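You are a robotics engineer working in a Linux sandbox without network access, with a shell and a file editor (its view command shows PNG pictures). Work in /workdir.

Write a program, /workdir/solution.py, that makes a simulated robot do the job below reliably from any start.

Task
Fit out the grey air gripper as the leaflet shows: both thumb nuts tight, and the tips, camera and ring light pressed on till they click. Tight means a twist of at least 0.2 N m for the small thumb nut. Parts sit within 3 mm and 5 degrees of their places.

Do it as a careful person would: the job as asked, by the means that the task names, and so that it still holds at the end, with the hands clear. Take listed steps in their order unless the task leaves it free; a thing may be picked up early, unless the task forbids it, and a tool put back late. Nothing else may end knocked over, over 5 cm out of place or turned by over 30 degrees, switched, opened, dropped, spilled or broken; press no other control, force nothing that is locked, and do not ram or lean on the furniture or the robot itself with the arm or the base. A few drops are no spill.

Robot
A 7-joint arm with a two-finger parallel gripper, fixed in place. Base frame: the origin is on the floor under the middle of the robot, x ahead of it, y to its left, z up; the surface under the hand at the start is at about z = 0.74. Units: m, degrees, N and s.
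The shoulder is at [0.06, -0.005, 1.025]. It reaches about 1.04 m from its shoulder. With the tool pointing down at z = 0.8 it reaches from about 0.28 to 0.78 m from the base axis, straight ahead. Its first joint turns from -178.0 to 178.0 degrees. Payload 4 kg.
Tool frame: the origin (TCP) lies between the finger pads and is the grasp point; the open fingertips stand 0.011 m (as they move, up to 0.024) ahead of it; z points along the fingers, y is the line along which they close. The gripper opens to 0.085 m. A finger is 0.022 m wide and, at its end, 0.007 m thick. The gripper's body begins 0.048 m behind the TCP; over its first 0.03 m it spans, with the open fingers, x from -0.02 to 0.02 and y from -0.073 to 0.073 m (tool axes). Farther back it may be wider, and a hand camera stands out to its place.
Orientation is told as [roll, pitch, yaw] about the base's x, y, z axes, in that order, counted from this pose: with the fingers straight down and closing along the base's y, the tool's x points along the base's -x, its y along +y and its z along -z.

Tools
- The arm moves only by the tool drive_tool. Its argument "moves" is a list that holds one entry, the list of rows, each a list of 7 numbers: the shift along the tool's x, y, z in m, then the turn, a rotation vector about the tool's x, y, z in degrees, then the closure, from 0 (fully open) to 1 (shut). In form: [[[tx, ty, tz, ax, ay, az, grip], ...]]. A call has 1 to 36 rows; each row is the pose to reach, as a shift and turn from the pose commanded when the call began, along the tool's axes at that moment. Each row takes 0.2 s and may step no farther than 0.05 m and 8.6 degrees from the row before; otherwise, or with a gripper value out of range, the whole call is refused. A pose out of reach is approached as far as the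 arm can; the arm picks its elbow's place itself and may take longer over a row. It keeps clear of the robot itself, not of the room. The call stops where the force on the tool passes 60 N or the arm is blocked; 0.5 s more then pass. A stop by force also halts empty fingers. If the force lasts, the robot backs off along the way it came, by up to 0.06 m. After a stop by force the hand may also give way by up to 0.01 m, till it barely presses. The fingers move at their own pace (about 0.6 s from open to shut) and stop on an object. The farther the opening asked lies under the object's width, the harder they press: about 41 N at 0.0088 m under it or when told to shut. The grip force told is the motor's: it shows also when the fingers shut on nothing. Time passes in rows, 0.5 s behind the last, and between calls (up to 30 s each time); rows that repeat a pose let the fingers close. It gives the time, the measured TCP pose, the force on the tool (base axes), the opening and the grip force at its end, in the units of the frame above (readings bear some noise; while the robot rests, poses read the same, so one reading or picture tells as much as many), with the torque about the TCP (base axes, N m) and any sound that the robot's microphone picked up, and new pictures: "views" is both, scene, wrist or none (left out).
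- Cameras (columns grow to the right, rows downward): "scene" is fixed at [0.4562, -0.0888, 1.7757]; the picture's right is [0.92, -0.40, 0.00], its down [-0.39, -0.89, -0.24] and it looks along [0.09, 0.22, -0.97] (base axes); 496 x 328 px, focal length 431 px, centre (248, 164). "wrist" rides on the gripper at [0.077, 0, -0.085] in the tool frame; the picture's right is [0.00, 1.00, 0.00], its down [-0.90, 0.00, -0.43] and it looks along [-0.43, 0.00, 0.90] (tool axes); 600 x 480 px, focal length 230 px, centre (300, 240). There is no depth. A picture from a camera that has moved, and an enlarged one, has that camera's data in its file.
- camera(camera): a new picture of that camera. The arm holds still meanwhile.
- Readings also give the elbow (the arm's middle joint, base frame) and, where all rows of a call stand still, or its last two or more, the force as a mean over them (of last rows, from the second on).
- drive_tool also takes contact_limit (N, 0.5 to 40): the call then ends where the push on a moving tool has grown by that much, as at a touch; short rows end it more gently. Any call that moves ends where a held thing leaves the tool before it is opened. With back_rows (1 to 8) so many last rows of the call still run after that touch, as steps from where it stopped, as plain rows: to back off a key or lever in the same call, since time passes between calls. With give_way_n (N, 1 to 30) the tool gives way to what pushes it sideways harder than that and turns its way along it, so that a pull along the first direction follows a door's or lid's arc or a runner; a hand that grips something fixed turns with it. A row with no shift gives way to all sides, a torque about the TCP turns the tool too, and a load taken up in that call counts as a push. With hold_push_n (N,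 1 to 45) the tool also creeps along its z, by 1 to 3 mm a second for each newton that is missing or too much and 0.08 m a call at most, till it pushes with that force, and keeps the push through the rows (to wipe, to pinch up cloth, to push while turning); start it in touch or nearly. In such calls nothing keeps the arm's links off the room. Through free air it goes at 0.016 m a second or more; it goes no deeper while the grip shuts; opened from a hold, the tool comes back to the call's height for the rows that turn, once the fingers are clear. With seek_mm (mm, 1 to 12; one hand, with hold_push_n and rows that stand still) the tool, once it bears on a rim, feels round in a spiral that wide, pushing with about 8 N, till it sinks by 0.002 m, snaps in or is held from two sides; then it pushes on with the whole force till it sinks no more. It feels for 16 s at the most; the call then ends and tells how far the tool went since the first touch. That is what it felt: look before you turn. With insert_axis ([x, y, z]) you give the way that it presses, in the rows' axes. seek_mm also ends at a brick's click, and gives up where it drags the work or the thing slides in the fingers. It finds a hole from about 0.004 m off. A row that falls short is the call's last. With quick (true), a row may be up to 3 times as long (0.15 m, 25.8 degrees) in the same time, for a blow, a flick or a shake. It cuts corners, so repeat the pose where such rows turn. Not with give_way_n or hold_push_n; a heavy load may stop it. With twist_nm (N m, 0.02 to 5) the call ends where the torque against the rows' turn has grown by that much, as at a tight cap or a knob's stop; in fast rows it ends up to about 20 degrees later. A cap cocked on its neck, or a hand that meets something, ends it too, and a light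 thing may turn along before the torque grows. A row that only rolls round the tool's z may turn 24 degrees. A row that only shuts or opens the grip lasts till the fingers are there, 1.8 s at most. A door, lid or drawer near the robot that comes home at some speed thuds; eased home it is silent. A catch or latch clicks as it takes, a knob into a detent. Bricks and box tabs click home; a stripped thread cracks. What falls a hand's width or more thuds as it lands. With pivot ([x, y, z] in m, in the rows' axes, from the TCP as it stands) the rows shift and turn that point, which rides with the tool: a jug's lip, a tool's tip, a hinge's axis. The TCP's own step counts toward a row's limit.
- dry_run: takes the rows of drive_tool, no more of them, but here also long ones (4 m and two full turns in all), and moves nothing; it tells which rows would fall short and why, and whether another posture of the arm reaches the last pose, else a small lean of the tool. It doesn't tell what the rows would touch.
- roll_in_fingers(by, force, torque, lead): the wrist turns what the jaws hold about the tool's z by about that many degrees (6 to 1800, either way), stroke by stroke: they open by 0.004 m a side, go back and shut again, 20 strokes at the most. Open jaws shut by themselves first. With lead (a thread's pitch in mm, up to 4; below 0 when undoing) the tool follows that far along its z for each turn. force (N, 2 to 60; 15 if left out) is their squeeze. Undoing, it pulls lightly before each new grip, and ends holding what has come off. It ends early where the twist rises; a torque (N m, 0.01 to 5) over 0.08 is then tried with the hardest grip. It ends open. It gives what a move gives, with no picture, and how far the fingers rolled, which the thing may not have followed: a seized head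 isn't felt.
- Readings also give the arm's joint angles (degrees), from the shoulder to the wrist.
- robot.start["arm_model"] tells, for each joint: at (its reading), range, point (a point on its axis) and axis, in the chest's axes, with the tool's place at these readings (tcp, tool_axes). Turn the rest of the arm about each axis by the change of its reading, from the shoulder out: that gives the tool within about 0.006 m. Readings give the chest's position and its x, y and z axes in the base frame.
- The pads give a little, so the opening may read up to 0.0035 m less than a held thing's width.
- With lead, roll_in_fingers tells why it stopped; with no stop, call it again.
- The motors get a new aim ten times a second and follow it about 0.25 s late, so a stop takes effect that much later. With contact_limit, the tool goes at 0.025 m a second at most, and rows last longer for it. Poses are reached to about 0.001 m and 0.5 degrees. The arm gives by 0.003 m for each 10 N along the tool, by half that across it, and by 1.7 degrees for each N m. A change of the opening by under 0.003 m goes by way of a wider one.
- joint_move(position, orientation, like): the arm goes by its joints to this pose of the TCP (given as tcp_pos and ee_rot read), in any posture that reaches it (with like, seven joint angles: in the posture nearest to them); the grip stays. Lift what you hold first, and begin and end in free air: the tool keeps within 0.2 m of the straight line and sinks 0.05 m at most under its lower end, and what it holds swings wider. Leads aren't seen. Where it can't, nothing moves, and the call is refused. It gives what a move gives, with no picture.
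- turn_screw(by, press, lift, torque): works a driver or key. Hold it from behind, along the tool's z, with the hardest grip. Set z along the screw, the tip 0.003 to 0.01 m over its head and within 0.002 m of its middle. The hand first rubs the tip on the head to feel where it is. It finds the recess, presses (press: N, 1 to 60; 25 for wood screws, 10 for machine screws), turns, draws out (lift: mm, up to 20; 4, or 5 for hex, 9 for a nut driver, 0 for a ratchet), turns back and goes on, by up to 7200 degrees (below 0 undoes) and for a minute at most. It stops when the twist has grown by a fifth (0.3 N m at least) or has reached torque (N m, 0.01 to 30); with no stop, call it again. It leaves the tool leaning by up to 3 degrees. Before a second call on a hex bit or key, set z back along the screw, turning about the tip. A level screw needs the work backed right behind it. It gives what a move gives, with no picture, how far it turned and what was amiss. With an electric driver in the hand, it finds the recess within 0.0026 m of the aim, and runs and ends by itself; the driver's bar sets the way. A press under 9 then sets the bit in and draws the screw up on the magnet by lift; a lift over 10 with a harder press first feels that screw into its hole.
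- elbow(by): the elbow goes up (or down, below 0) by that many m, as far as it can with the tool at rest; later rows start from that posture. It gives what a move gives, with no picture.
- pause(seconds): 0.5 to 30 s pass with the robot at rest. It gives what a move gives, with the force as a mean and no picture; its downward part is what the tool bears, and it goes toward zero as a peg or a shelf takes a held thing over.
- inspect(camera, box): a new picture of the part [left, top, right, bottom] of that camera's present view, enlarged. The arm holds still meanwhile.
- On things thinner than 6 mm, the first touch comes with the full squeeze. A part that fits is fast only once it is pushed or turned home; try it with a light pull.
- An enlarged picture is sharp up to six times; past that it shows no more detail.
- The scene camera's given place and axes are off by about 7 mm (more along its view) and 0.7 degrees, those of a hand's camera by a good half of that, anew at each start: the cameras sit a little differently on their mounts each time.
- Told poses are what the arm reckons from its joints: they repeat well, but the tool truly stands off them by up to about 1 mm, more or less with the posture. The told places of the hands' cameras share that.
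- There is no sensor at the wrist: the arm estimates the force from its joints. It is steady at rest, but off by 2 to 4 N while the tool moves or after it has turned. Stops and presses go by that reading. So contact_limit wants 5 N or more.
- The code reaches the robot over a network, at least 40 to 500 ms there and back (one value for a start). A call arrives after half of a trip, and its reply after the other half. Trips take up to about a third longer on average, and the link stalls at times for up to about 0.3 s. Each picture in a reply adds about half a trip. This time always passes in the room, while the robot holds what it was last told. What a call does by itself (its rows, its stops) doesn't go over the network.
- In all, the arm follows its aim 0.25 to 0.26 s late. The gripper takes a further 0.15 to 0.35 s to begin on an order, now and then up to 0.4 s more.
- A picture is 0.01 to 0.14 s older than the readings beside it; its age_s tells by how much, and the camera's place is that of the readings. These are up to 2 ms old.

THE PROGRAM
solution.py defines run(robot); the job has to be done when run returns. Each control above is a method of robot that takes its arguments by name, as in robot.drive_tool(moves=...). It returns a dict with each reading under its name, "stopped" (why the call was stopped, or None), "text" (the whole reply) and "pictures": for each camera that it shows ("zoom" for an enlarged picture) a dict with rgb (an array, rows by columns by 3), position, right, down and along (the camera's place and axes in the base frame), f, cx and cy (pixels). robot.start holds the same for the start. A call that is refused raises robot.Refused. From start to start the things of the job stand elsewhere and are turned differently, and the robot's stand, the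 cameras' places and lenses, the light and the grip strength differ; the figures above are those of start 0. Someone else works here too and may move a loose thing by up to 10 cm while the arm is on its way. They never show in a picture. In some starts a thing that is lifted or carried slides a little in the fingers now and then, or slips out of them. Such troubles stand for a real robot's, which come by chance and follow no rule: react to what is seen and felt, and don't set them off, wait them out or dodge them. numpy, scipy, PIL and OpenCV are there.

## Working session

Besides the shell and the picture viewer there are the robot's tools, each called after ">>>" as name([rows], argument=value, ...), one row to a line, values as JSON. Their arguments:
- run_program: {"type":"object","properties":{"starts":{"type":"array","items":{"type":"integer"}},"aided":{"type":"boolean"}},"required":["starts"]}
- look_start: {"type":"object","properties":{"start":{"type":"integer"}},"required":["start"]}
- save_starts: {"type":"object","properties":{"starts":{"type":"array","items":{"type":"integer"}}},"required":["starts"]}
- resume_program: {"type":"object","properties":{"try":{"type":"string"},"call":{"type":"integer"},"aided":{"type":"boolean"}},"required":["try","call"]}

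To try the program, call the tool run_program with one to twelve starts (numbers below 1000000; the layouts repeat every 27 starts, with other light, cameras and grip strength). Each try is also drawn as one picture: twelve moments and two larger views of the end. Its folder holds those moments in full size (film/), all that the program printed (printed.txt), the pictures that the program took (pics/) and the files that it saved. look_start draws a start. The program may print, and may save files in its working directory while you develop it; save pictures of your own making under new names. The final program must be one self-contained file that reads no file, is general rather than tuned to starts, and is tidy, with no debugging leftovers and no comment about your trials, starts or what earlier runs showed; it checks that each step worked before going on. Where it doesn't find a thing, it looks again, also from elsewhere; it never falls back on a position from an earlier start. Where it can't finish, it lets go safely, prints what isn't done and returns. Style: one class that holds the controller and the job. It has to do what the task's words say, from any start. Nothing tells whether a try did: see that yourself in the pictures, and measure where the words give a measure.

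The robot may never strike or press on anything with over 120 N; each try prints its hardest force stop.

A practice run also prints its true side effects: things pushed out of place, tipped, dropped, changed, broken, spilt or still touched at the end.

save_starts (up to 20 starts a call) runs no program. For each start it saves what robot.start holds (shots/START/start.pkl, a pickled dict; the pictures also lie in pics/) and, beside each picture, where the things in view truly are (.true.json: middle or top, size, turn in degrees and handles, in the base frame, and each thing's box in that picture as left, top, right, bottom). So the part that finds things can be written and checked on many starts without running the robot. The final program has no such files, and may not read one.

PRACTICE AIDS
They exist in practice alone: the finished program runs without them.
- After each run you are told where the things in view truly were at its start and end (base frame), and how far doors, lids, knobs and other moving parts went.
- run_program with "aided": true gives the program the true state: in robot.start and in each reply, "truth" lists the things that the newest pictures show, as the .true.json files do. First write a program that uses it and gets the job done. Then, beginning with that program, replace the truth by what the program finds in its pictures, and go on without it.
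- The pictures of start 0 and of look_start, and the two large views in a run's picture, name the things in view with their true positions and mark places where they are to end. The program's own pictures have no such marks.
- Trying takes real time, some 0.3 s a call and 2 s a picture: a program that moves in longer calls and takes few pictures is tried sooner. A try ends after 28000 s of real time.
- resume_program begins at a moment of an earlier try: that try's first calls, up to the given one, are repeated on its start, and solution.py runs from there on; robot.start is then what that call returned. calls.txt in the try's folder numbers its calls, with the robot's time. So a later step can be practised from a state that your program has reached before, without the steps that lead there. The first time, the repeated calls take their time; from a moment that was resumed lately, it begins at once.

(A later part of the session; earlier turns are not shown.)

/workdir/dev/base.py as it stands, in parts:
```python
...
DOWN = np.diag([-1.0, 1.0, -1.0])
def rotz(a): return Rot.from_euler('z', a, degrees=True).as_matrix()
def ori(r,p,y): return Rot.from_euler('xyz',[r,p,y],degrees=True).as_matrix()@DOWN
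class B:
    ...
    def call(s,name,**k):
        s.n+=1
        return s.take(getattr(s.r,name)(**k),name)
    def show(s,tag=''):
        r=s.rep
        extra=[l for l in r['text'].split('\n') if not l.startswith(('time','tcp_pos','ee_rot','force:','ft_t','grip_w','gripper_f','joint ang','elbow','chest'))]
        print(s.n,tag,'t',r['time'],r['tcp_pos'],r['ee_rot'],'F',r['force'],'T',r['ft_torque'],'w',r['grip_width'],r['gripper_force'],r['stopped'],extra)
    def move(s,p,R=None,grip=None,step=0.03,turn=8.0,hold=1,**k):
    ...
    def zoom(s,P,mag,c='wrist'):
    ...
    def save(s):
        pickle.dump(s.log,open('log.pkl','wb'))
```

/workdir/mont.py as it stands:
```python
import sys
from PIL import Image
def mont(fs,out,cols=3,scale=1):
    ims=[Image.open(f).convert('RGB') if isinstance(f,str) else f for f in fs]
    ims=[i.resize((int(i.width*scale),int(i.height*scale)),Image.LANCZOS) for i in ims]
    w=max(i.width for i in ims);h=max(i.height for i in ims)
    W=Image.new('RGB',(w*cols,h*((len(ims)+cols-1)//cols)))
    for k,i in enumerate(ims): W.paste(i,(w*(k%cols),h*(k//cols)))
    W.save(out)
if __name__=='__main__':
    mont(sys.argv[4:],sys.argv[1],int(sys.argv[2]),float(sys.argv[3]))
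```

View /workdir/m.png

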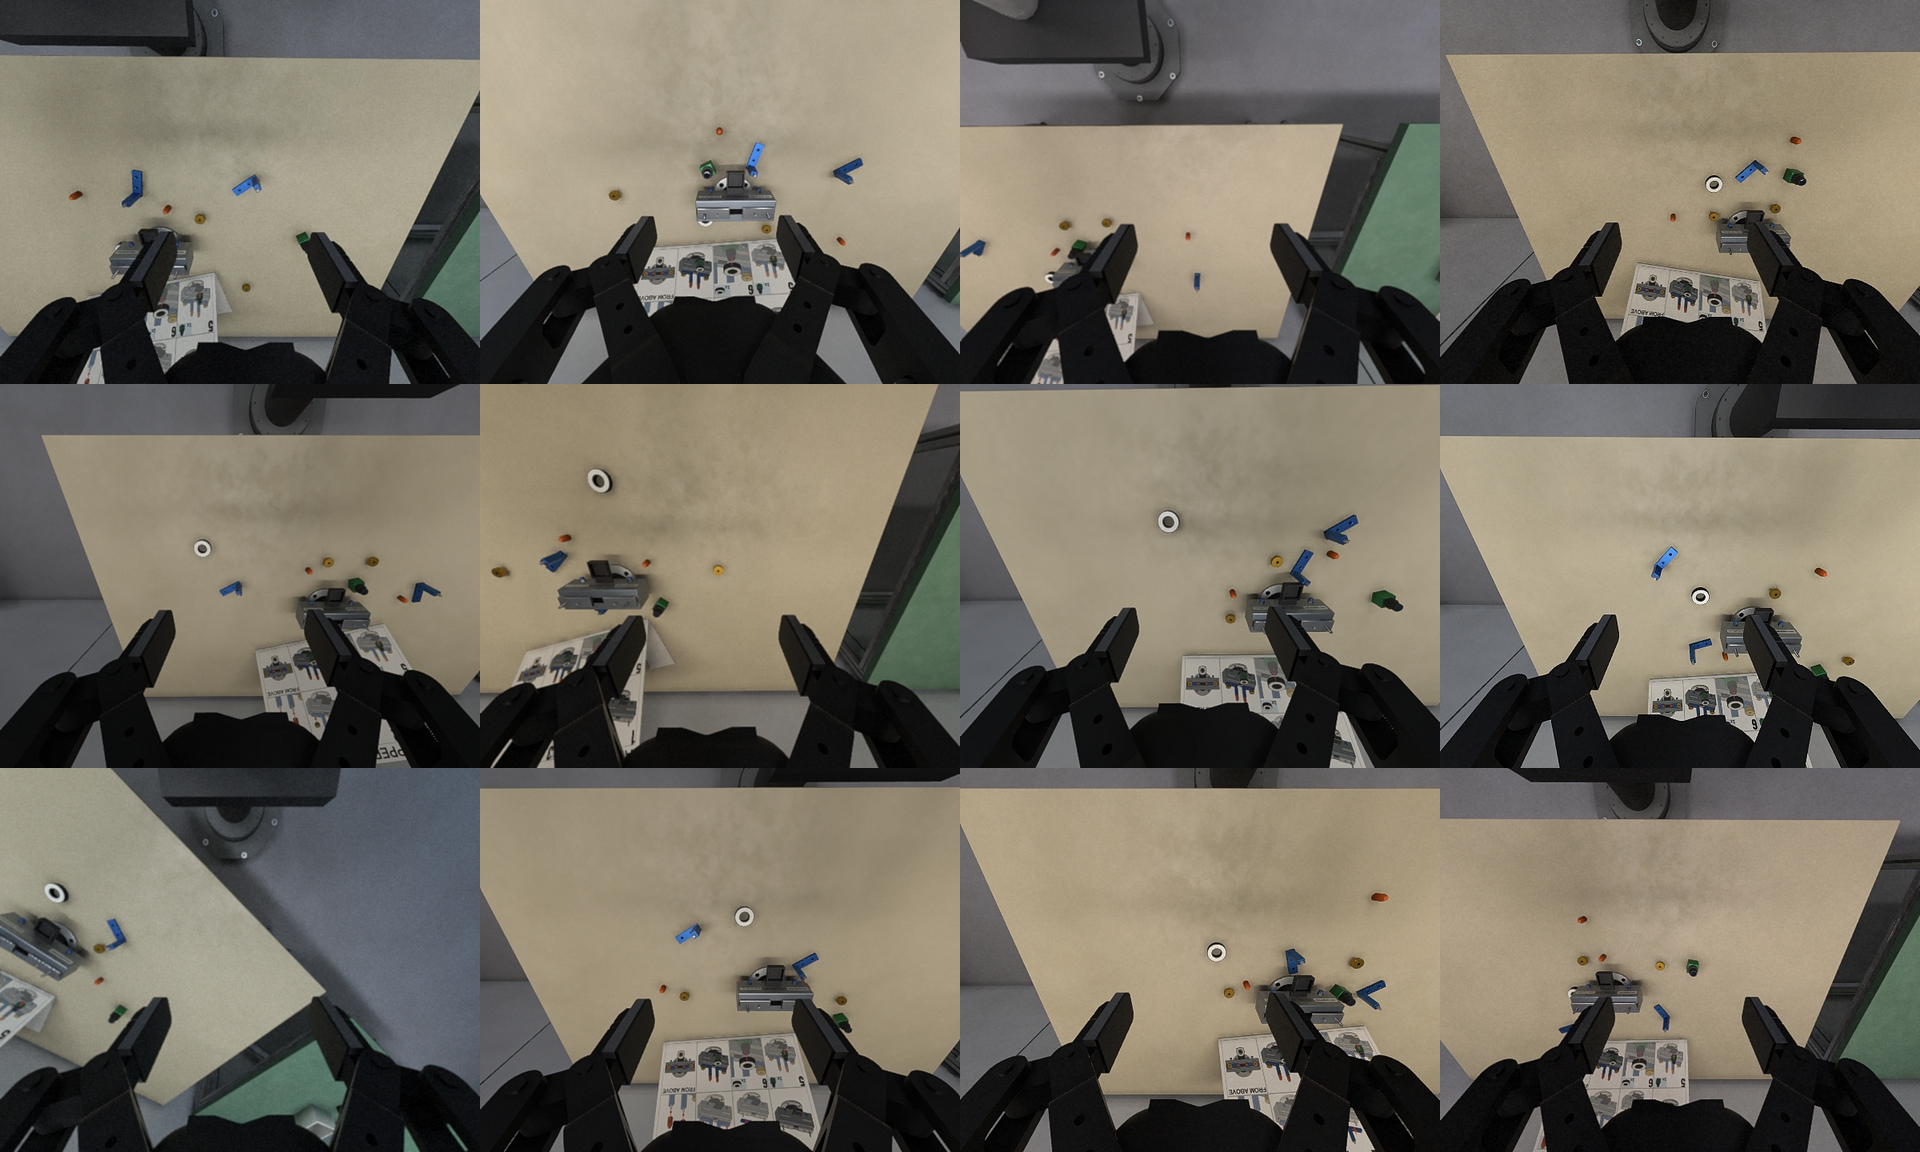

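```bash
cd /workdir; ls runs/003_start0/pics/*.png | xargs -n1 basename | tr '\n' ' '
cat > lg.py <<'E'
import pickle,sys,glob
from PIL import Image
from mont import mont
def load(run):
    d=glob.glob(f'/workdir/runs/{int(run):03d}_*')[0]
    return pickle.load(open(d+'/log.pkl','rb'))
def pic(L,i): return list(L[i][1]['pictures'].values())[-1]
if __name__=='__main__':
    L=load(sys.argv[1])
    mont([Image.fromarray(pic(L,int(i))['rgb']) for i in sys.argv[4:]],'m.png',int(sys.argv[2]),float(sys.argv[3]))
E
rm m.png; python3 lg.py 3 3 1 4 5 6 8 29 30 35 36 41
```

```text
000_scene.png 000_wrist.png 002_wrist.png 005_wrist.png 006_zoom.png 007_zoom.png 008_zoom.png 009_zoom.png 011_wrist.png 012_zoom.png 013_zoom.png 014_zoom.png 015_zoom.png 018_wrist.png 019_zoom.png 020_zoom.png 021_zoom.png 022_zoom.png 024_wrist.png 025_zoom.png 026_zoom.png 027_zoom.png 028_zoom.png 030_wrist.png 031_zoom.png 032_zoom.png 033_zoom.png 034_zoom.png 037_wrist.png 038_zoom.png 039_zoom.png 040_zoom.png 041_zoom.png 043_wrist.png 044_zoom.png 045_zoom.png 046_zoom.png 047_zoom.png 
```

View /workdir/m.png

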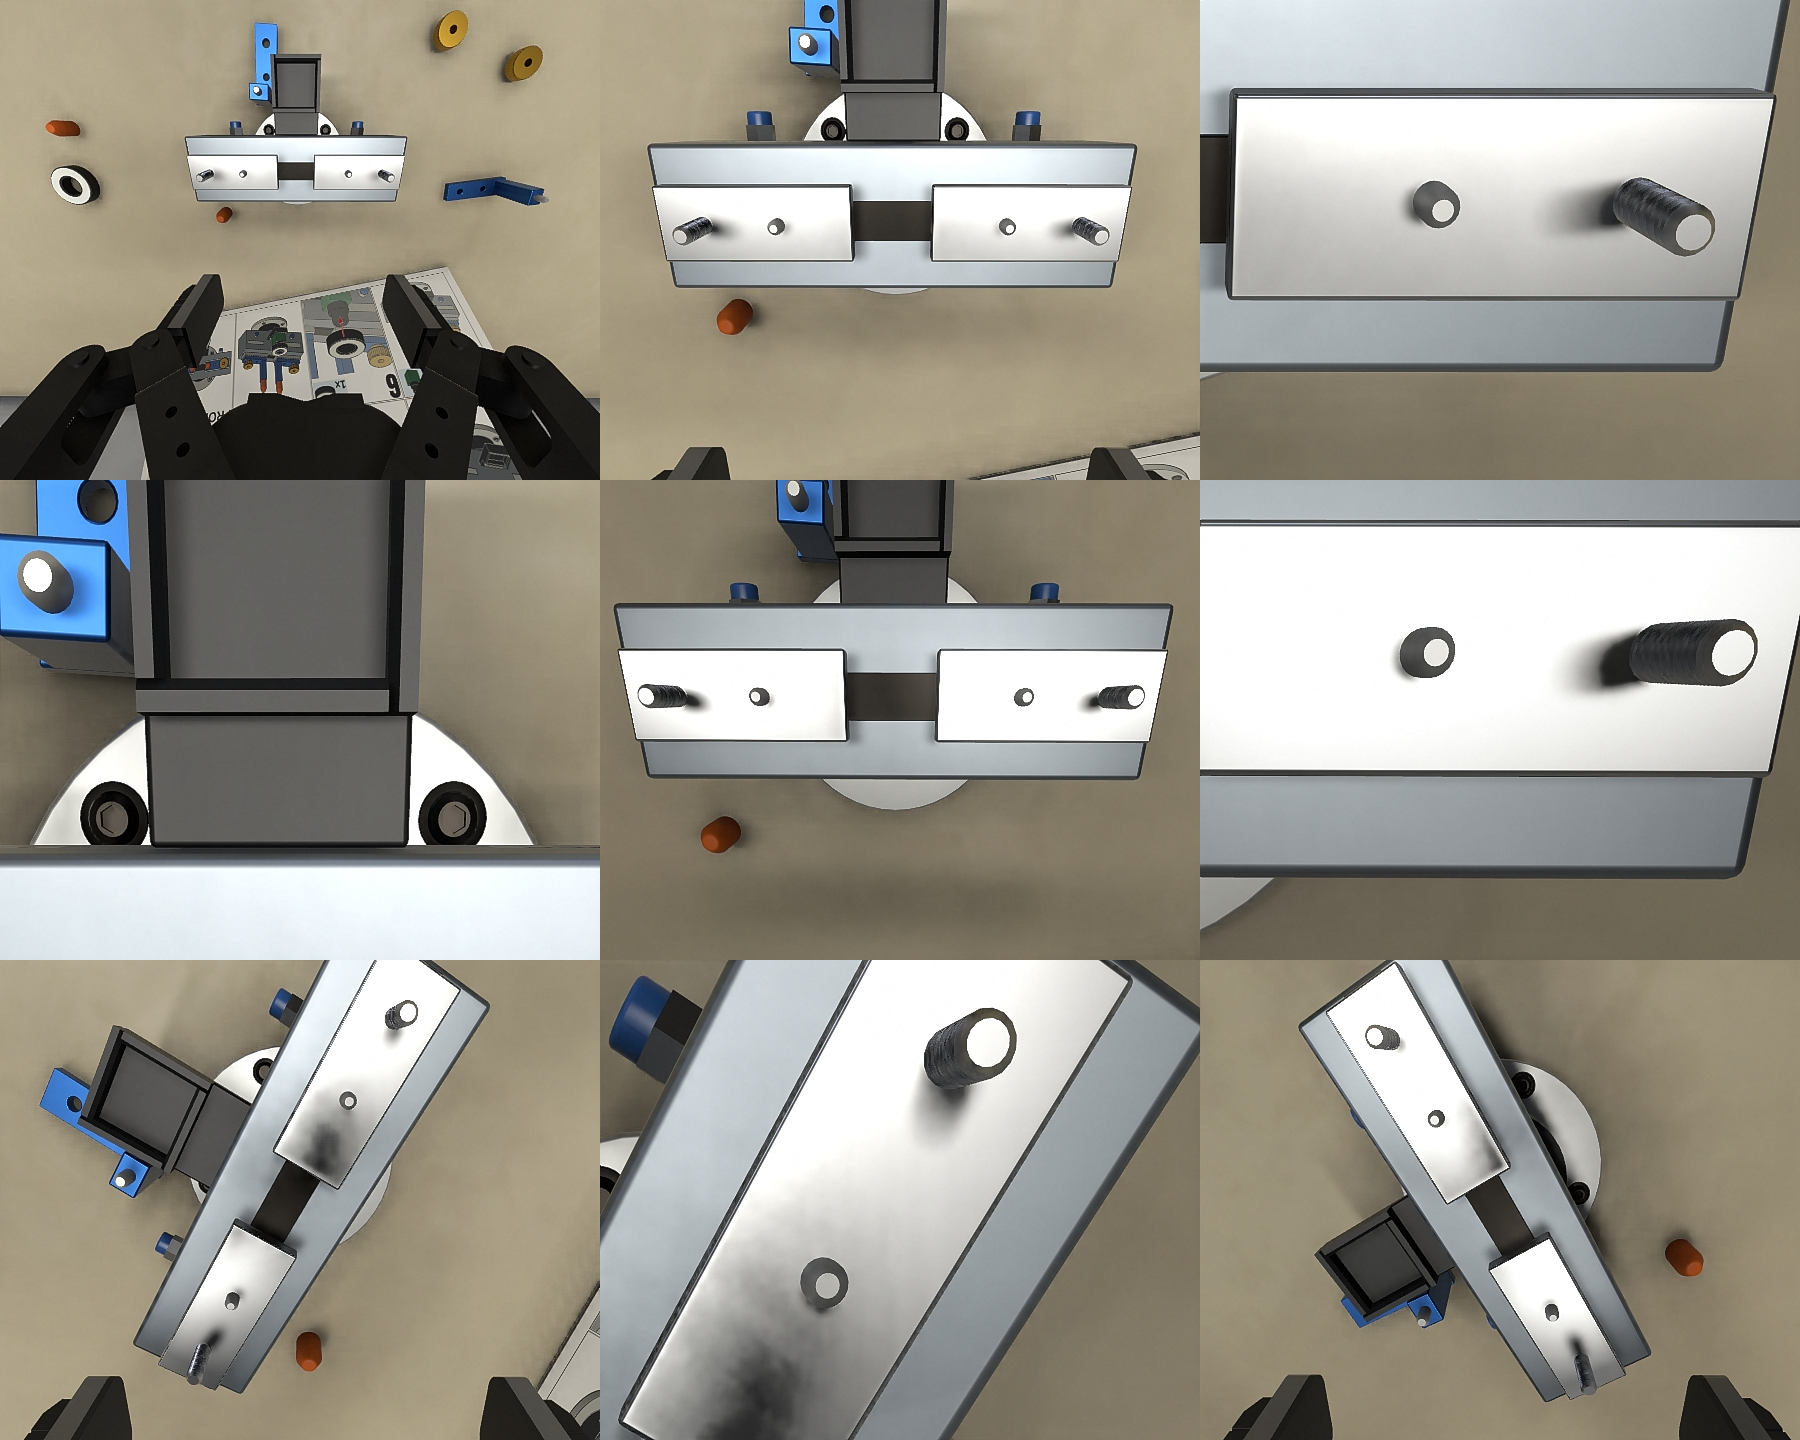

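```bash
cd /workdir; cat >> dev/base.py <<'E'
    def jm(s,p,R):
        p=np.array(p); w=p-R[:,2]*0.31
        az=np.degrees(np.arctan2(w[1],w[0]-0.06))
        e=Rot.from_matrix(R@DOWN).as_euler('xyz',degrees=True)
        like=[az,45,0,70,0,65,(e[2]-az)%360-180]
        try:
            s.call('joint_move',position=[float(x) for x in p],orientation=[float(x) for x in e],like=[float(x) for x in like])
        except s.r.Refused as ex:
            s.n-=1; print('refused',ex); return False
        return True
E
cat > dev/e2.py <<'E'
def run(robot):
    b=B(robot)
    C=np.array([0.655,0.055,0.80])
    def tilt(yaw,t): return rotz(yaw)@Rot.from_euler('y',-t,degrees=True).as_matrix()@DOWN
    def view(P,yaw,t,dist,el,mags):
        # camera looks at P from direction el degrees off the vertical
        R=tilt(yaw,t)
        c=np.array(P)+rotz(yaw)@[-dist*np.sin(np.radians(el)),0,dist*np.cos(np.radians(el))]
        p=c-R@[0.077,0,-0.085]
        up=max(p[2],0.93)
        if b.p[2]<0.92: b.move([b.p[0],b.p[1],0.93])
        b.move([p[0],p[1],up],R,hold=0 if up>p[2] else 3)
        if up>p[2]: b.move(p,R,hold=3)
        b.show(); print('   ',b.rep['joint angles'])
        for m in mags: b.zoom(P,m)
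    b.jm([0.55,0.05,1.05],ori(0,0,90)); b.show(); print(b.rep['joint angles'])
    view(C,90,0,0.24,12,[2.2])
    view(C,140,0,0.24,12,[2.2])
    view(C,45,0,0.24,12,[2.2])
    view(C,45,30,0.26,55,[2.2])
    view(C,90,35,0.26,60,[2.2])
    view(C,125,25,0.26,50,[2.2])
    view([0.683,0.259,0.773],90,0,0.17,25,[3])
    view([0.683,0.259,0.773],60,25,0.19,50,[3])
    view([0.564,0.263,0.747],90,0,0.14,15,[6])
    view([0.564,0.263,0.747],70,35,0.17,62,[6])
    view([0.447,0.341,0.767],90,0,0.17,15,[4])
    view([0.447,0.341,0.767],90,35,0.17,62,[4])
    view([0.447,0.341,0.767],160,0,0.17,30,[4])
    b.move([0.5,0.2,1.0],ori(0,0,180))
    b.move([0.5,0.0,1.0],ori(0,0,270))
    view([0.683,0.259,0.773],270,0,0.17,25,[3])
    view([0.683,0.259,0.773],320,25,0.19,50,[3])
    view(C,270,0,0.24,12,[2.2])
    view(C,270,35,0.26,60,[2.2])
    view(C,320,35,0.26,60,[2.2])
    view([0.619,-0.194,0.753],290,0,0.14,15,[6])
    view([0.619,-0.194,0.753],290,35,0.17,62,[6])
    view([0.679,-0.21,0.746],270,0,0.14,15,[5])
    view([0.679,-0.21,0.746],270,35,0.17,62,[5])
    b.move([0.55,-0.1,1.05],ori(0,0,270))
    b.save()
E
cat dev/base.py dev/e2.py > solution.py
```

```text
(no output)
```

>>> run_program(starts=[0], aided=true)

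```text
start 0: the program ran to its end; ended at 126 s after 81 calls; force stops 0; side effects: none; picture: runs/004_start0/film.png
truly, at the start (base frame, m): gripper finger middle [0.683, 0.259, 0.773], turned -82.0 degrees; gripper finger middle [0.566, 0.021, 0.773], turned 177.0 degrees; small thumb nut middle [0.564, 0.263, 0.747], turned -162.0 degrees; rubber tip middle [0.714, -0.039, 0.753], turned -61.0 degrees; small thumb nut middle [0.54, 0.188, 0.747], turned -49.0 degrees; rubber tip middle [0.619, -0.194, 0.753], turned 126.0 degrees; small camera middle [0.447, 0.341, 0.767], turned 51.0 degrees; ring light middle [0.679, -0.21, 0.746], turned 17.0 degrees
truly, at the end (base frame, m): gripper finger middle [0.683, 0.259, 0.773], turned -82.0 degrees; gripper finger middle [0.566, 0.021, 0.773], turned 177.0 degrees; small thumb nut middle [0.564, 0.263, 0.747], turned -162.0 degrees; rubber tip middle [0.714, -0.039, 0.753], turned -61.0 degrees; small thumb nut middle [0.54, 0.188, 0.747], turned -49.0 degrees; rubber tip middle [0.619, -0.194, 0.753], turned 126.0 degrees; small camera middle [0.447, 0.341, 0.767], turned 51.0 degrees; ring light middle [0.679, -0.21, 0.746], turned 17.0 degrees
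0.0 None ['mean force: [0.27, 0.43, 3.35]', "joints allow a turn about the tool's z of: [160.0, -290.0]"]
    [23.0, 45.5, -30.2, 87.9, 26.5, 53.7, -81.5]
49  t 81.7 [0.6832, 0.2546, 0.8426] [0.0, 0.0, -90.0] F [0.5, -0.6, 2.4] T [0.31, -0.26, 0.55] w 0.0852 0.0 None ['mean force: [0.61, -0.59, 1.83]', "joints allow a turn about the tool's z of: [240.0, -130.0]"]
    [8.3, 68.8, -52.3, 41.7, 47.8, 83.7, 49.8]
53  t 87.1 [0.6521, 0.284, 0.8513] [0.0, -25.1, -40.3] F [0.9, -0.8, 2.7] T [0.16, 0.3, 0.34] w 0.0852 0.1 None ['mean force: [0.95, -0.62, 2.1]', "joints allow a turn about the tool's z of: [310.0, -100.0]"]
    [17.6, 61.6, -47.0, 63.4, 68.0, 77.8, 71.5]
56  t 91.5 [0.6556, 0.0278, 0.9492] [0.1, -0.1, -89.9] F [3.3, -1.0, 3.0] T [0.25, 0.18, 0.58] w 0.0852 0.1 None ['mean force: [2.77, -1.13, 2.99]', "joints allow a turn about the tool's z of: [270.0, -120.0]"]
    [-18.1, 53.1, -53.8, 58.3, 40.5, 85.0, 64.6]
59  t 94.7 [0.655, 0.1688, 0.9047] [0.0, -34.8, -89.7] F [0.4, -0.4, 2.9] T [0.33, -0.01, 0.7] w 0.0852 0.1 None ['mean force: [0.54, -0.39, 2.68]', "joints allow a turn about the tool's z of: [230.0, -120.0]"]
    [21.8, 67.0, -34.1, 34.9, 58.2, 105.7, 51.8]
63  t 99.2 [0.5686, 0.1274, 0.9048] [-0.4, -34.7, -40.1] F [0.2, 0.4, 1.8] T [0.04, 0.29, 0.42] w 0.0852 0.0 None ['mean force: [0.51, 0.21, 1.48]', "joints allow a turn about the tool's z of: [240.0, -120.0]"]
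    [2.8, 41.8, -47.5, 101.5, 73.1, 69.6, 56.0]
67  t 105.6 [0.6328, -0.2329, 0.8031] [0.0, -0.1, -70.0] F [0.2, -0.6, 1.7] T [0.29, -0.13, 0.54] w 0.0852 0.0 None ['mean force: [0.66, -0.96, 1.51]', "joints allow a turn about the tool's z of: [330.0, -80.0]"]
    [-42.4, 64.8, -50.8, 63.3, 47.8, 71.3, 105.4]
71  t 111.2 [0.6059, -0.1576, 0.8067] [-0.3, -35.0, -69.7] F [1.2, -1.2, 1.6] T [0.21, 0.2, 0.47] w 0.0852 0.0 None ['mean force: [1.79, -0.62, 1.76]', "joints allow a turn about the tool's z of: [340.0, -120.0]"]
    [-20.0, 52.2, -34.4, 97.4, 80.1, 60.4, 50.4]
75  t 117.2 [0.6786, -0.2524, 0.7963] [-0.3, -0.4, -90.1] F [1.4, -0.6, 1.9] T [0.17, -0.08, 0.73] w 0.0852 0.0 None ['mean force: [1.29, -0.95, 1.51]', "joints allow a turn about the tool's z of: [290.0, -90.0]"]
    [-36.1, 70.0, -46.9, 46.5, 45.2, 77.1, 93.0]
79  t 123.5 [0.6789, -0.1721, 0.7994] [0.0, -35.0, -89.9] F [1.0, -0.3, 4.3] T [0.36, 0.01, 0.57] w 0.0852 0.0 None ['mean force: [1.07, -0.2, 4.13]', "joints allow a turn about the tool's z of: [300.0, -120.0]"]
    [-13.1, 64.0, -30.9, 65.1, 66.5, 75.1, 56.6]
```

```bash
cd /workdir; python3 -c "
from lg import *
L=load(4)
I=[i for i,(n,r) in enumerate(L) if n=='inspect'];print(I)
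mont([Image.fromarray(pic(L,i)['rgb']) for i in I[:6]+I[15:18]],'m.png',3,1)
mont([Image.fromarray(pic(L,i)['rgb']) for i in I[6:12]+I[13:15]+I[18:]],'m2.png',4,0.82)
"
```

```text
[3, 5, 7, 10, 14, 18, 21, 25, 29, 33, 37, 41, 45, 50, 54, 57, 60, 64, 68, 72, 76, 80]
```

View /workdir/m.png

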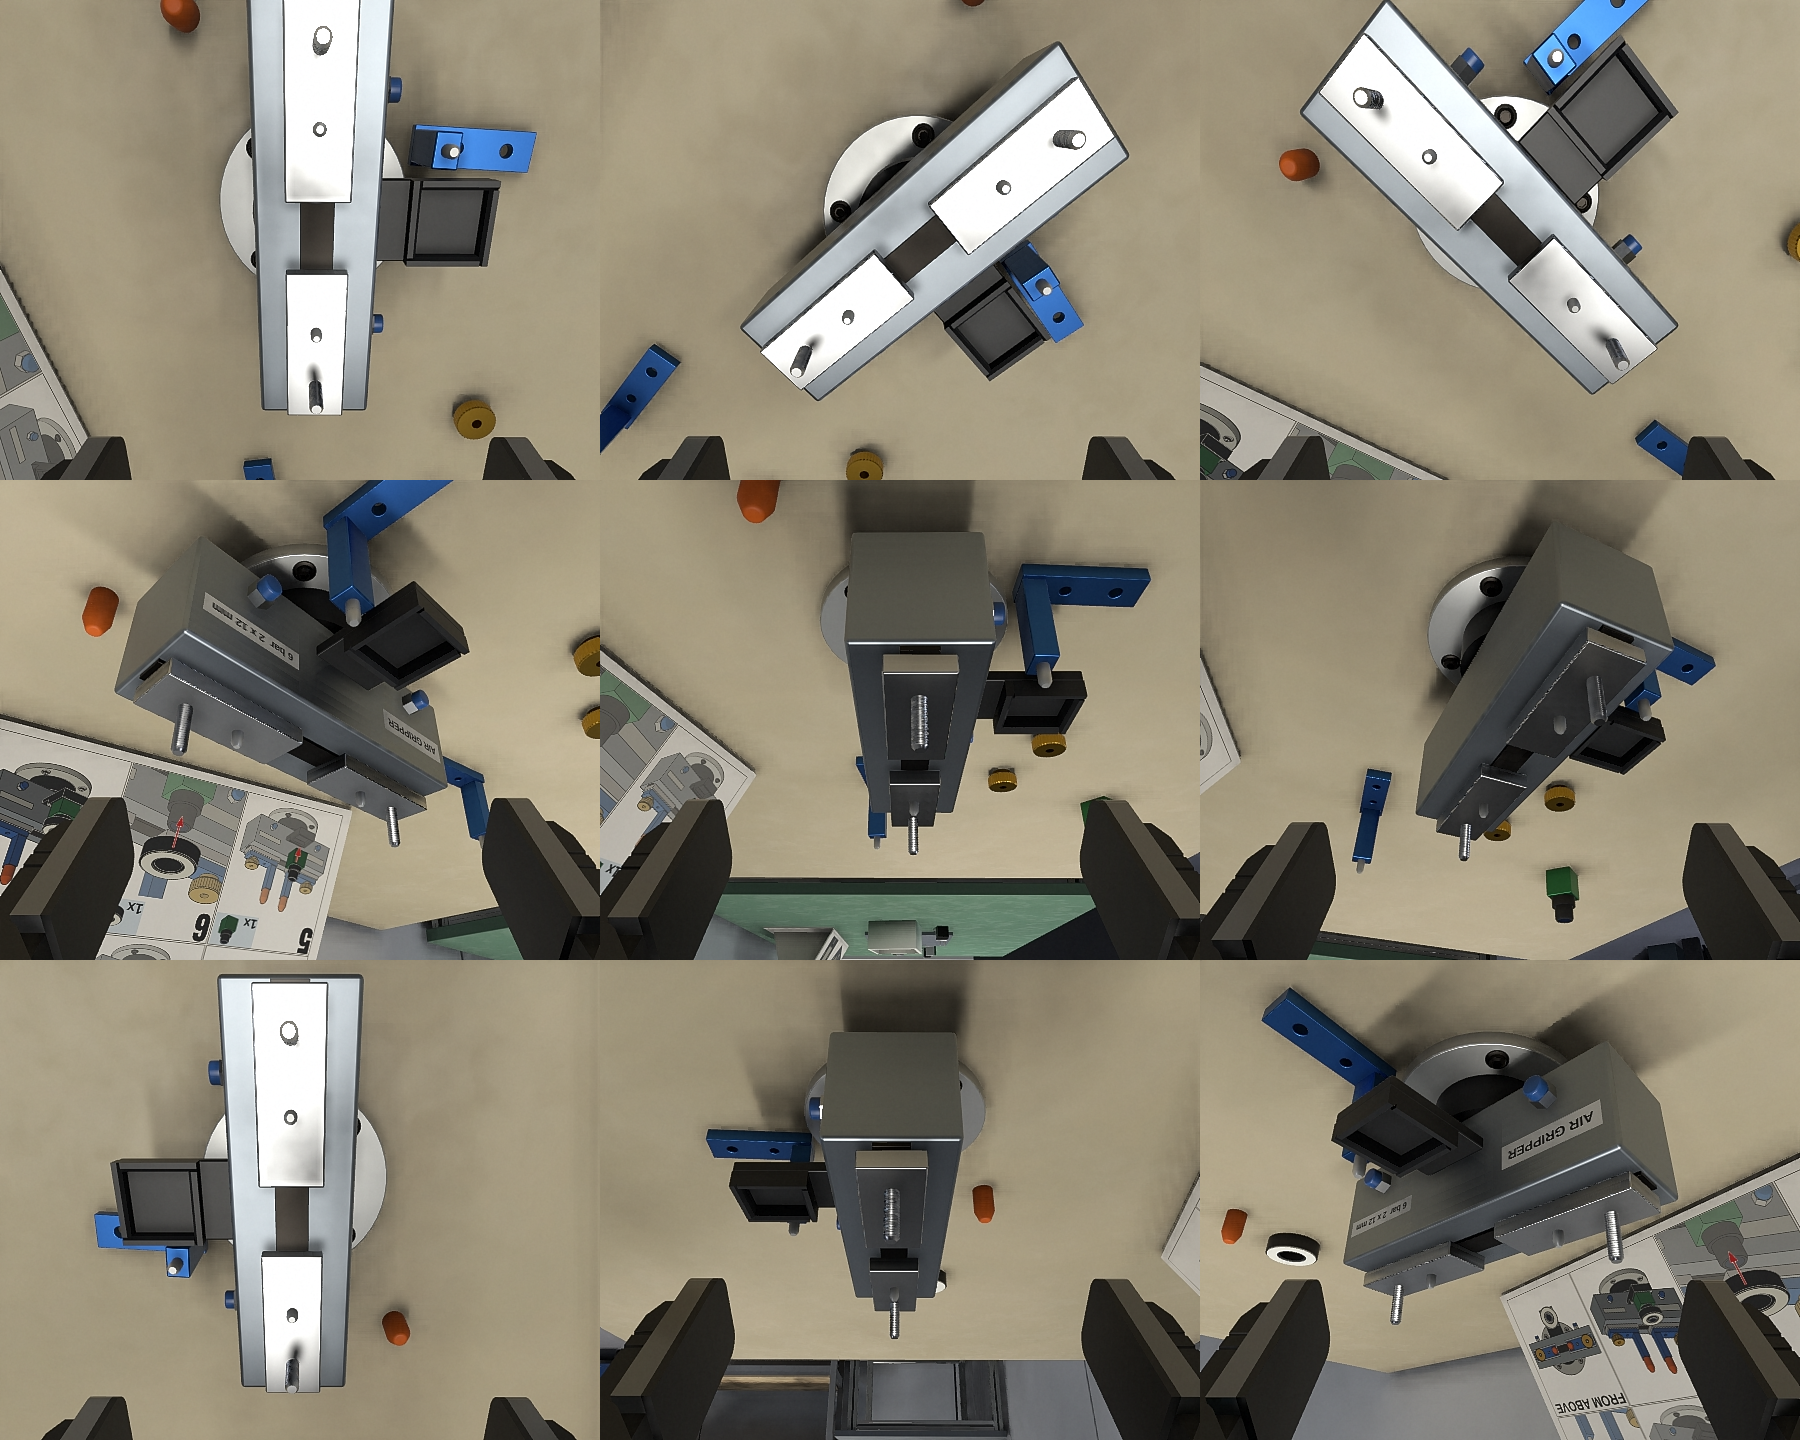

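View /workdir/m2.png

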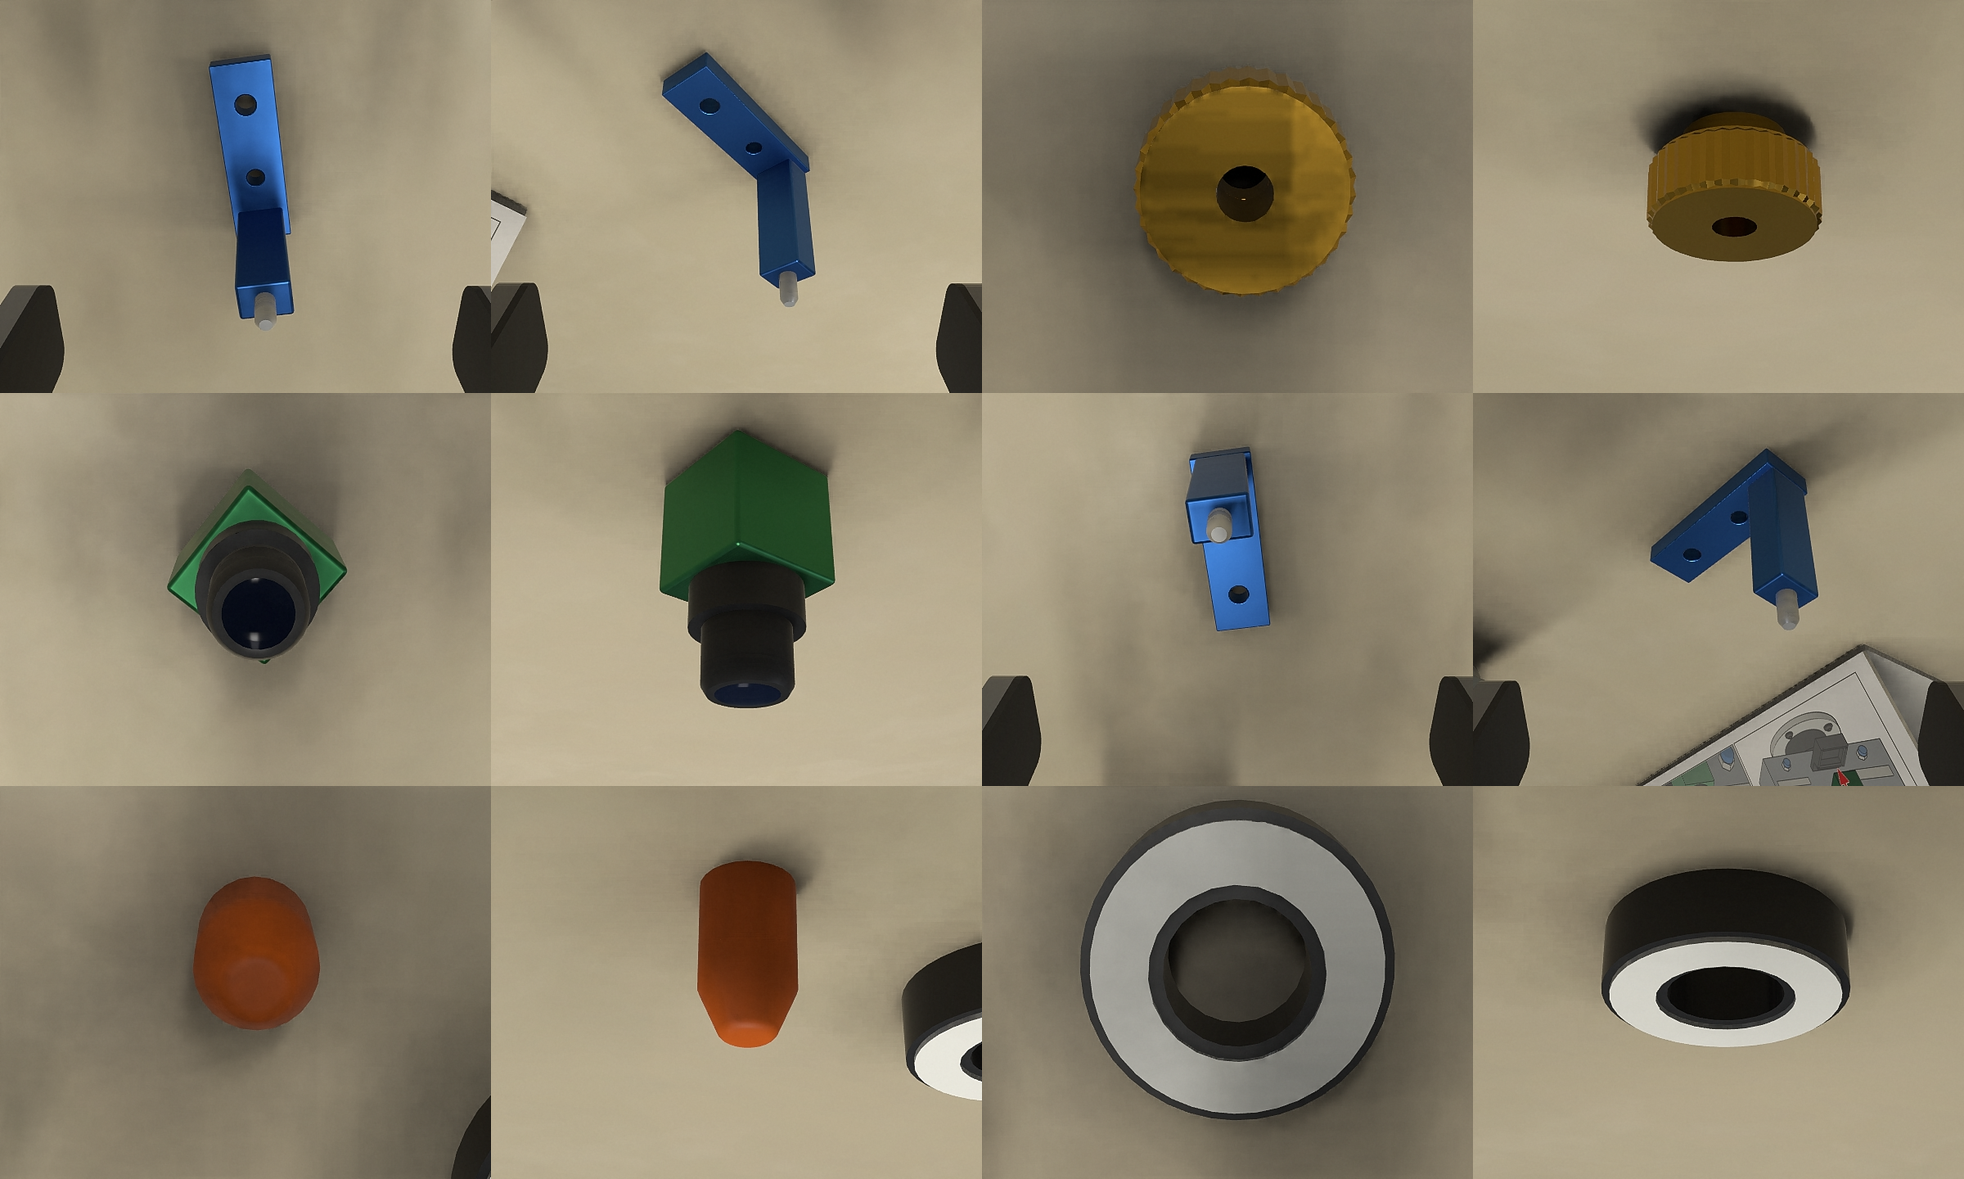

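```bash
cd /workdir; cat > dev/tri.py <<'E'
import sys; sys.path.insert(0,'/workdir'); sys.path.insert(0,'/workdir/dev')
from lg import *; from base import *
from scipy.optimize import least_squares
np.set_printoptions(precision=4,suppress=True,linewidth=150)
Ls={3:load(3),4:load(4)}
def tool(L,i):
    while 'tcp_pos' not in L[i][1]: i-=1
    return np.array(L[i][1]['tcp_pos']),ori(*L[i][1]['ee_rot'])
print(Ls[4][3][1].keys())
for r in (3,4):
  for i,(n,rep) in enumerate(Ls[r]):
    if n=='inspect' and (r==4 and i<30 or i<9):
        w=pic(Ls[r],i);p,R=tool(Ls[r],i)
        print(r,i,R.T@(w['position']-p)*1000,R.T@w['right'],R.T@w['along'],w['f'],w['cx'],w['cy'])
O={(3,5):dict(sm=(78,237),sp=(504,237),dm=(174,229),dp=(409,229),b1=(49,146),b2=(536,145),b3=(513,287),b4=(76,288),j1=(53,187),j2=(250,187),j3=(252,261)),
(3,29):dict(sm=(44,216),sp=(539,216),dm=(157,216),dp=(427,216),b1=(15,124),b2=(572,125),b3=(539,298),b4=(50,297),j1=(19,170),j2=(246,170),j3=(247,261)),
(3,35):dict(sp=(408,53),dp=(349,141),dm=(232,343),sm=(195,413),k1=(78,153),k2=(118,66)),
(3,41):dict(sp=(174,74),dp=(235,160),dm=(353,356),sm=(387,423)),
(4,3):dict(sm=(322,36),dm=(320,129),dp=(316,338),sp=(316,408),k1=(500,180),k2=(488,266),k3=(412,265),k4=(419,179)),
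(4,5):dict(sm=(478,140),dm=(406,188),dp=(248,319),sp=(197,371)),
(4,7):dict(sm=(162,97),dm=(229,157),dp=(375,308),sp=(423,362),k1=(422,37),k2=(477,112),k3=(406,177),k4=(351,108)),
(4,14):dict(b4=(245,162),b1=(394,162),l4=(253,53),l1=(384,53),sp=(313,372)),
(4,10):dict(b1=(187,151),b4=(115,211),l1=(203,58),sm=(178,272),sp=(395,364),k1=(418,118),k2=(468,171),k3=(399,219),k4=(345,172)),
(4,18):dict(l4=(350,42),l1=(452,90),b4=(363,123),b1=(472,170))}
names=sorted({k for o in O.values() for k in o})
def res(x):
    out=[]
    for (r,i),o in O.items():
        w=pic(Ls[r],i);A=np.array([w['right'],w['down'],w['along']])
        for k,uv in o.items():
            P=x[6+3*names.index(k):][:3]
            q=Rot.from_rotvec(x[3:6]).apply(A@(P-w['position'])-x[:3])
            out+=[w['cx']+w['f']*q[0]/q[2]-uv[0],w['cy']+w['f']*q[1]/q[2]-uv[1]]
    return np.array(out)
s=least_squares(res,np.r_[np.zeros(6),np.tile([.655,.055,.82],len(names))],loss='soft_l1')
print(s.x[:3]*1000,np.degrees(s.x[3:6]),np.std(s.fun))
for k,P in zip(names,s.x[6:].reshape(-1,3)):print(k,np.round(P*1000,1))
E
python3 dev/tri.py; grep -A1 "^[1-9] " runs/004_start0/printed.txt | cut -c1-200 | head
```

```text
dict_keys(['stopped', 'text', '2.19 times; it has an f, cx and cy of its own', 'truth', 'pictures'])
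3 5 [ 77.2   1.6 -83.8] [0.0018 1.     0.0001] [-0.43    0.0006  0.9029] 505.3 301.1 371.9
3 6 [ 77.2   1.6 -83.8] [0.0018 1.     0.0001] [-0.4298  0.0006  0.9029] 1379.4 -54.0 600.0
3 7 [ 77.2   1.5 -83.8] [0.0018 1.     0.0001] [-0.4298  0.0006  0.9029] 1379.4 660.0 600.0
3 8 [ 77.2   1.5 -83.8] [0.0018 1.     0.0001] [-0.4297  0.0006  0.903 ] 1379.4 300.0 996.0
4 3 [ 75.2001   0.1779 -83.9998] [ 0.0015  1.     -0.0004] [-0.4302  0.001   0.9027] 503.9 300.0 361.6
4 5 [ 75.7818  -1.2387 -83.8023] [ 0.0021  0.9999 -0.0008] [-0.4308  0.0017  0.9025] 505.3 298.9 360.9
4 7 [ 76.0793   1.0936 -84.0982] [0.001  0.9999 0.0002] [-0.43    0.0003  0.9029] 505.3 298.9 360.9
4 10 [ 76.6084   1.1121 -83.3857] [ 0.0008  1.     -0.001 ] [-0.4295  0.0012  0.9031] 505.3 301.1 242.2
4 14 [ 75.8285   0.1711 -83.2392] [ 0.0002  1.     -0.0003] [-0.4296  0.0004  0.903 ] 505.3 298.9 244.4
4 18 [ 75.6855  -0.0654 -83.3376] [ 0.0002  1.     -0.    ] [-0.4297  0.0002  0.903 ] 503.9 302.2 267.4
4 21 [ 75.1533   0.5244 -83.93  ] [0.0015 1.     0.0004] [-0.43    0.0004  0.9029] 689.7 306.0 246.0
4 25 [ 76.029    0.9082 -83.7324] [ 0.0015  1.     -0.0013] [-0.4309  0.0019  0.9025] 689.7 297.0 243.0
4 29 [ 75.11     0.1344 -83.9631] [0.0011 1.     0.0007] [-0.4298 -0.0002  0.9029] 1379.4 300.0 498.0
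[-0.894   1.5427  0.4822] [0.3239 0.3176 0.1517] 1.2340686988761427
b1 [624.9 -32.3 823. ]
b2 [624.4 136.9 820.1]
b3 [674.9 137.3 821.3]
b4 [675.  -32.5 823.1]
dm [649.9  12.1 839.4]
dp [649.7  91.3 840.2]
j1 [637.6 -30.4 830.4]
j2 [637.4  37.8 831. ]
j3 [662.7  37.4 831.8]
k1 [568.5  33.6 798.6]
k2 [569.8  70.2 801.8]
k3 [606.   68.7 808.9]
k4 [605.7  32.4 803.5]
l1 [624.3 -32.4 770.6]
l4 [675.3 -30.7 767.9]
sm [649.9 -13.7 853.5]
sp [649.6 117.8 853.6]
1  t 13.1 [0.5497, 0.0495, 1.0497] [0.1, 0.0, 90.1] F [1.6, -0.2, 0.7] T [0.03, -0.17, 0.65] w 0.0852 0.1 None []
[-2.2, 26.4, -13.0, 72.3, 5.8, 82.1, -100.2]
2  t 15.3 [0.6551, 0.0824, 0.9501] [0.1, 0.0, 90.1] F [2.8, -2.2, 4.4] T [0.57, 0.24, 0.64] w 0.0852 0.0 None ['mean force: [2.14, -1.76, 3.89]', "joints allow a turn about the tool's z of: [80.0, -30
    [2.6, 45.1, -11.9, 57.5, 8.6, 78.3, -102.7]
4  t 17.9 [0.6343, 0.0726, 0.9505] [-0.1, 0.3, 139.5] F [0.7, -0.9, 3.5] T [0.28, -0.31, 0.92] w 0.0852 0.0 None ['mean force: [0.54, -0.4, 3.74]', "joints allow a turn about the tool's z of: [150.0, 
    [-4.2, 43.1, -24.0, 64.0, 16.8, 75.8, -58.4]
6  t 21.6 [0.6745, 0.074, 0.9484] [0.1, 0.0, 45.5] F [0.6, -0.7, 0.7] T [0.19, -0.23, 0.4] w 0.0852 0.0 None ['mean force: [1.2, -1.01, 0.78]', "joints allow a turn about the tool's z of: [40.0, -340.
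    [6.0, 47.4, -1.8, 52.2, 1.3, 80.5, -141.9]
9  t 24.9 [0.5808, -0.0182, 0.9138] [0.1, -29.9, 44.8] F [0.5, -2.0, 2.7] T [0.06, -0.25, 0.76] w 0.0852 0.1 None ['mean force: [0.76, -1.71, 2.41]', "joints allow a turn about the tool's z of: [90.0,
    [-33.7, 30.8, -23.6, 103.7, -24.7, 34.5, -101.6]
```

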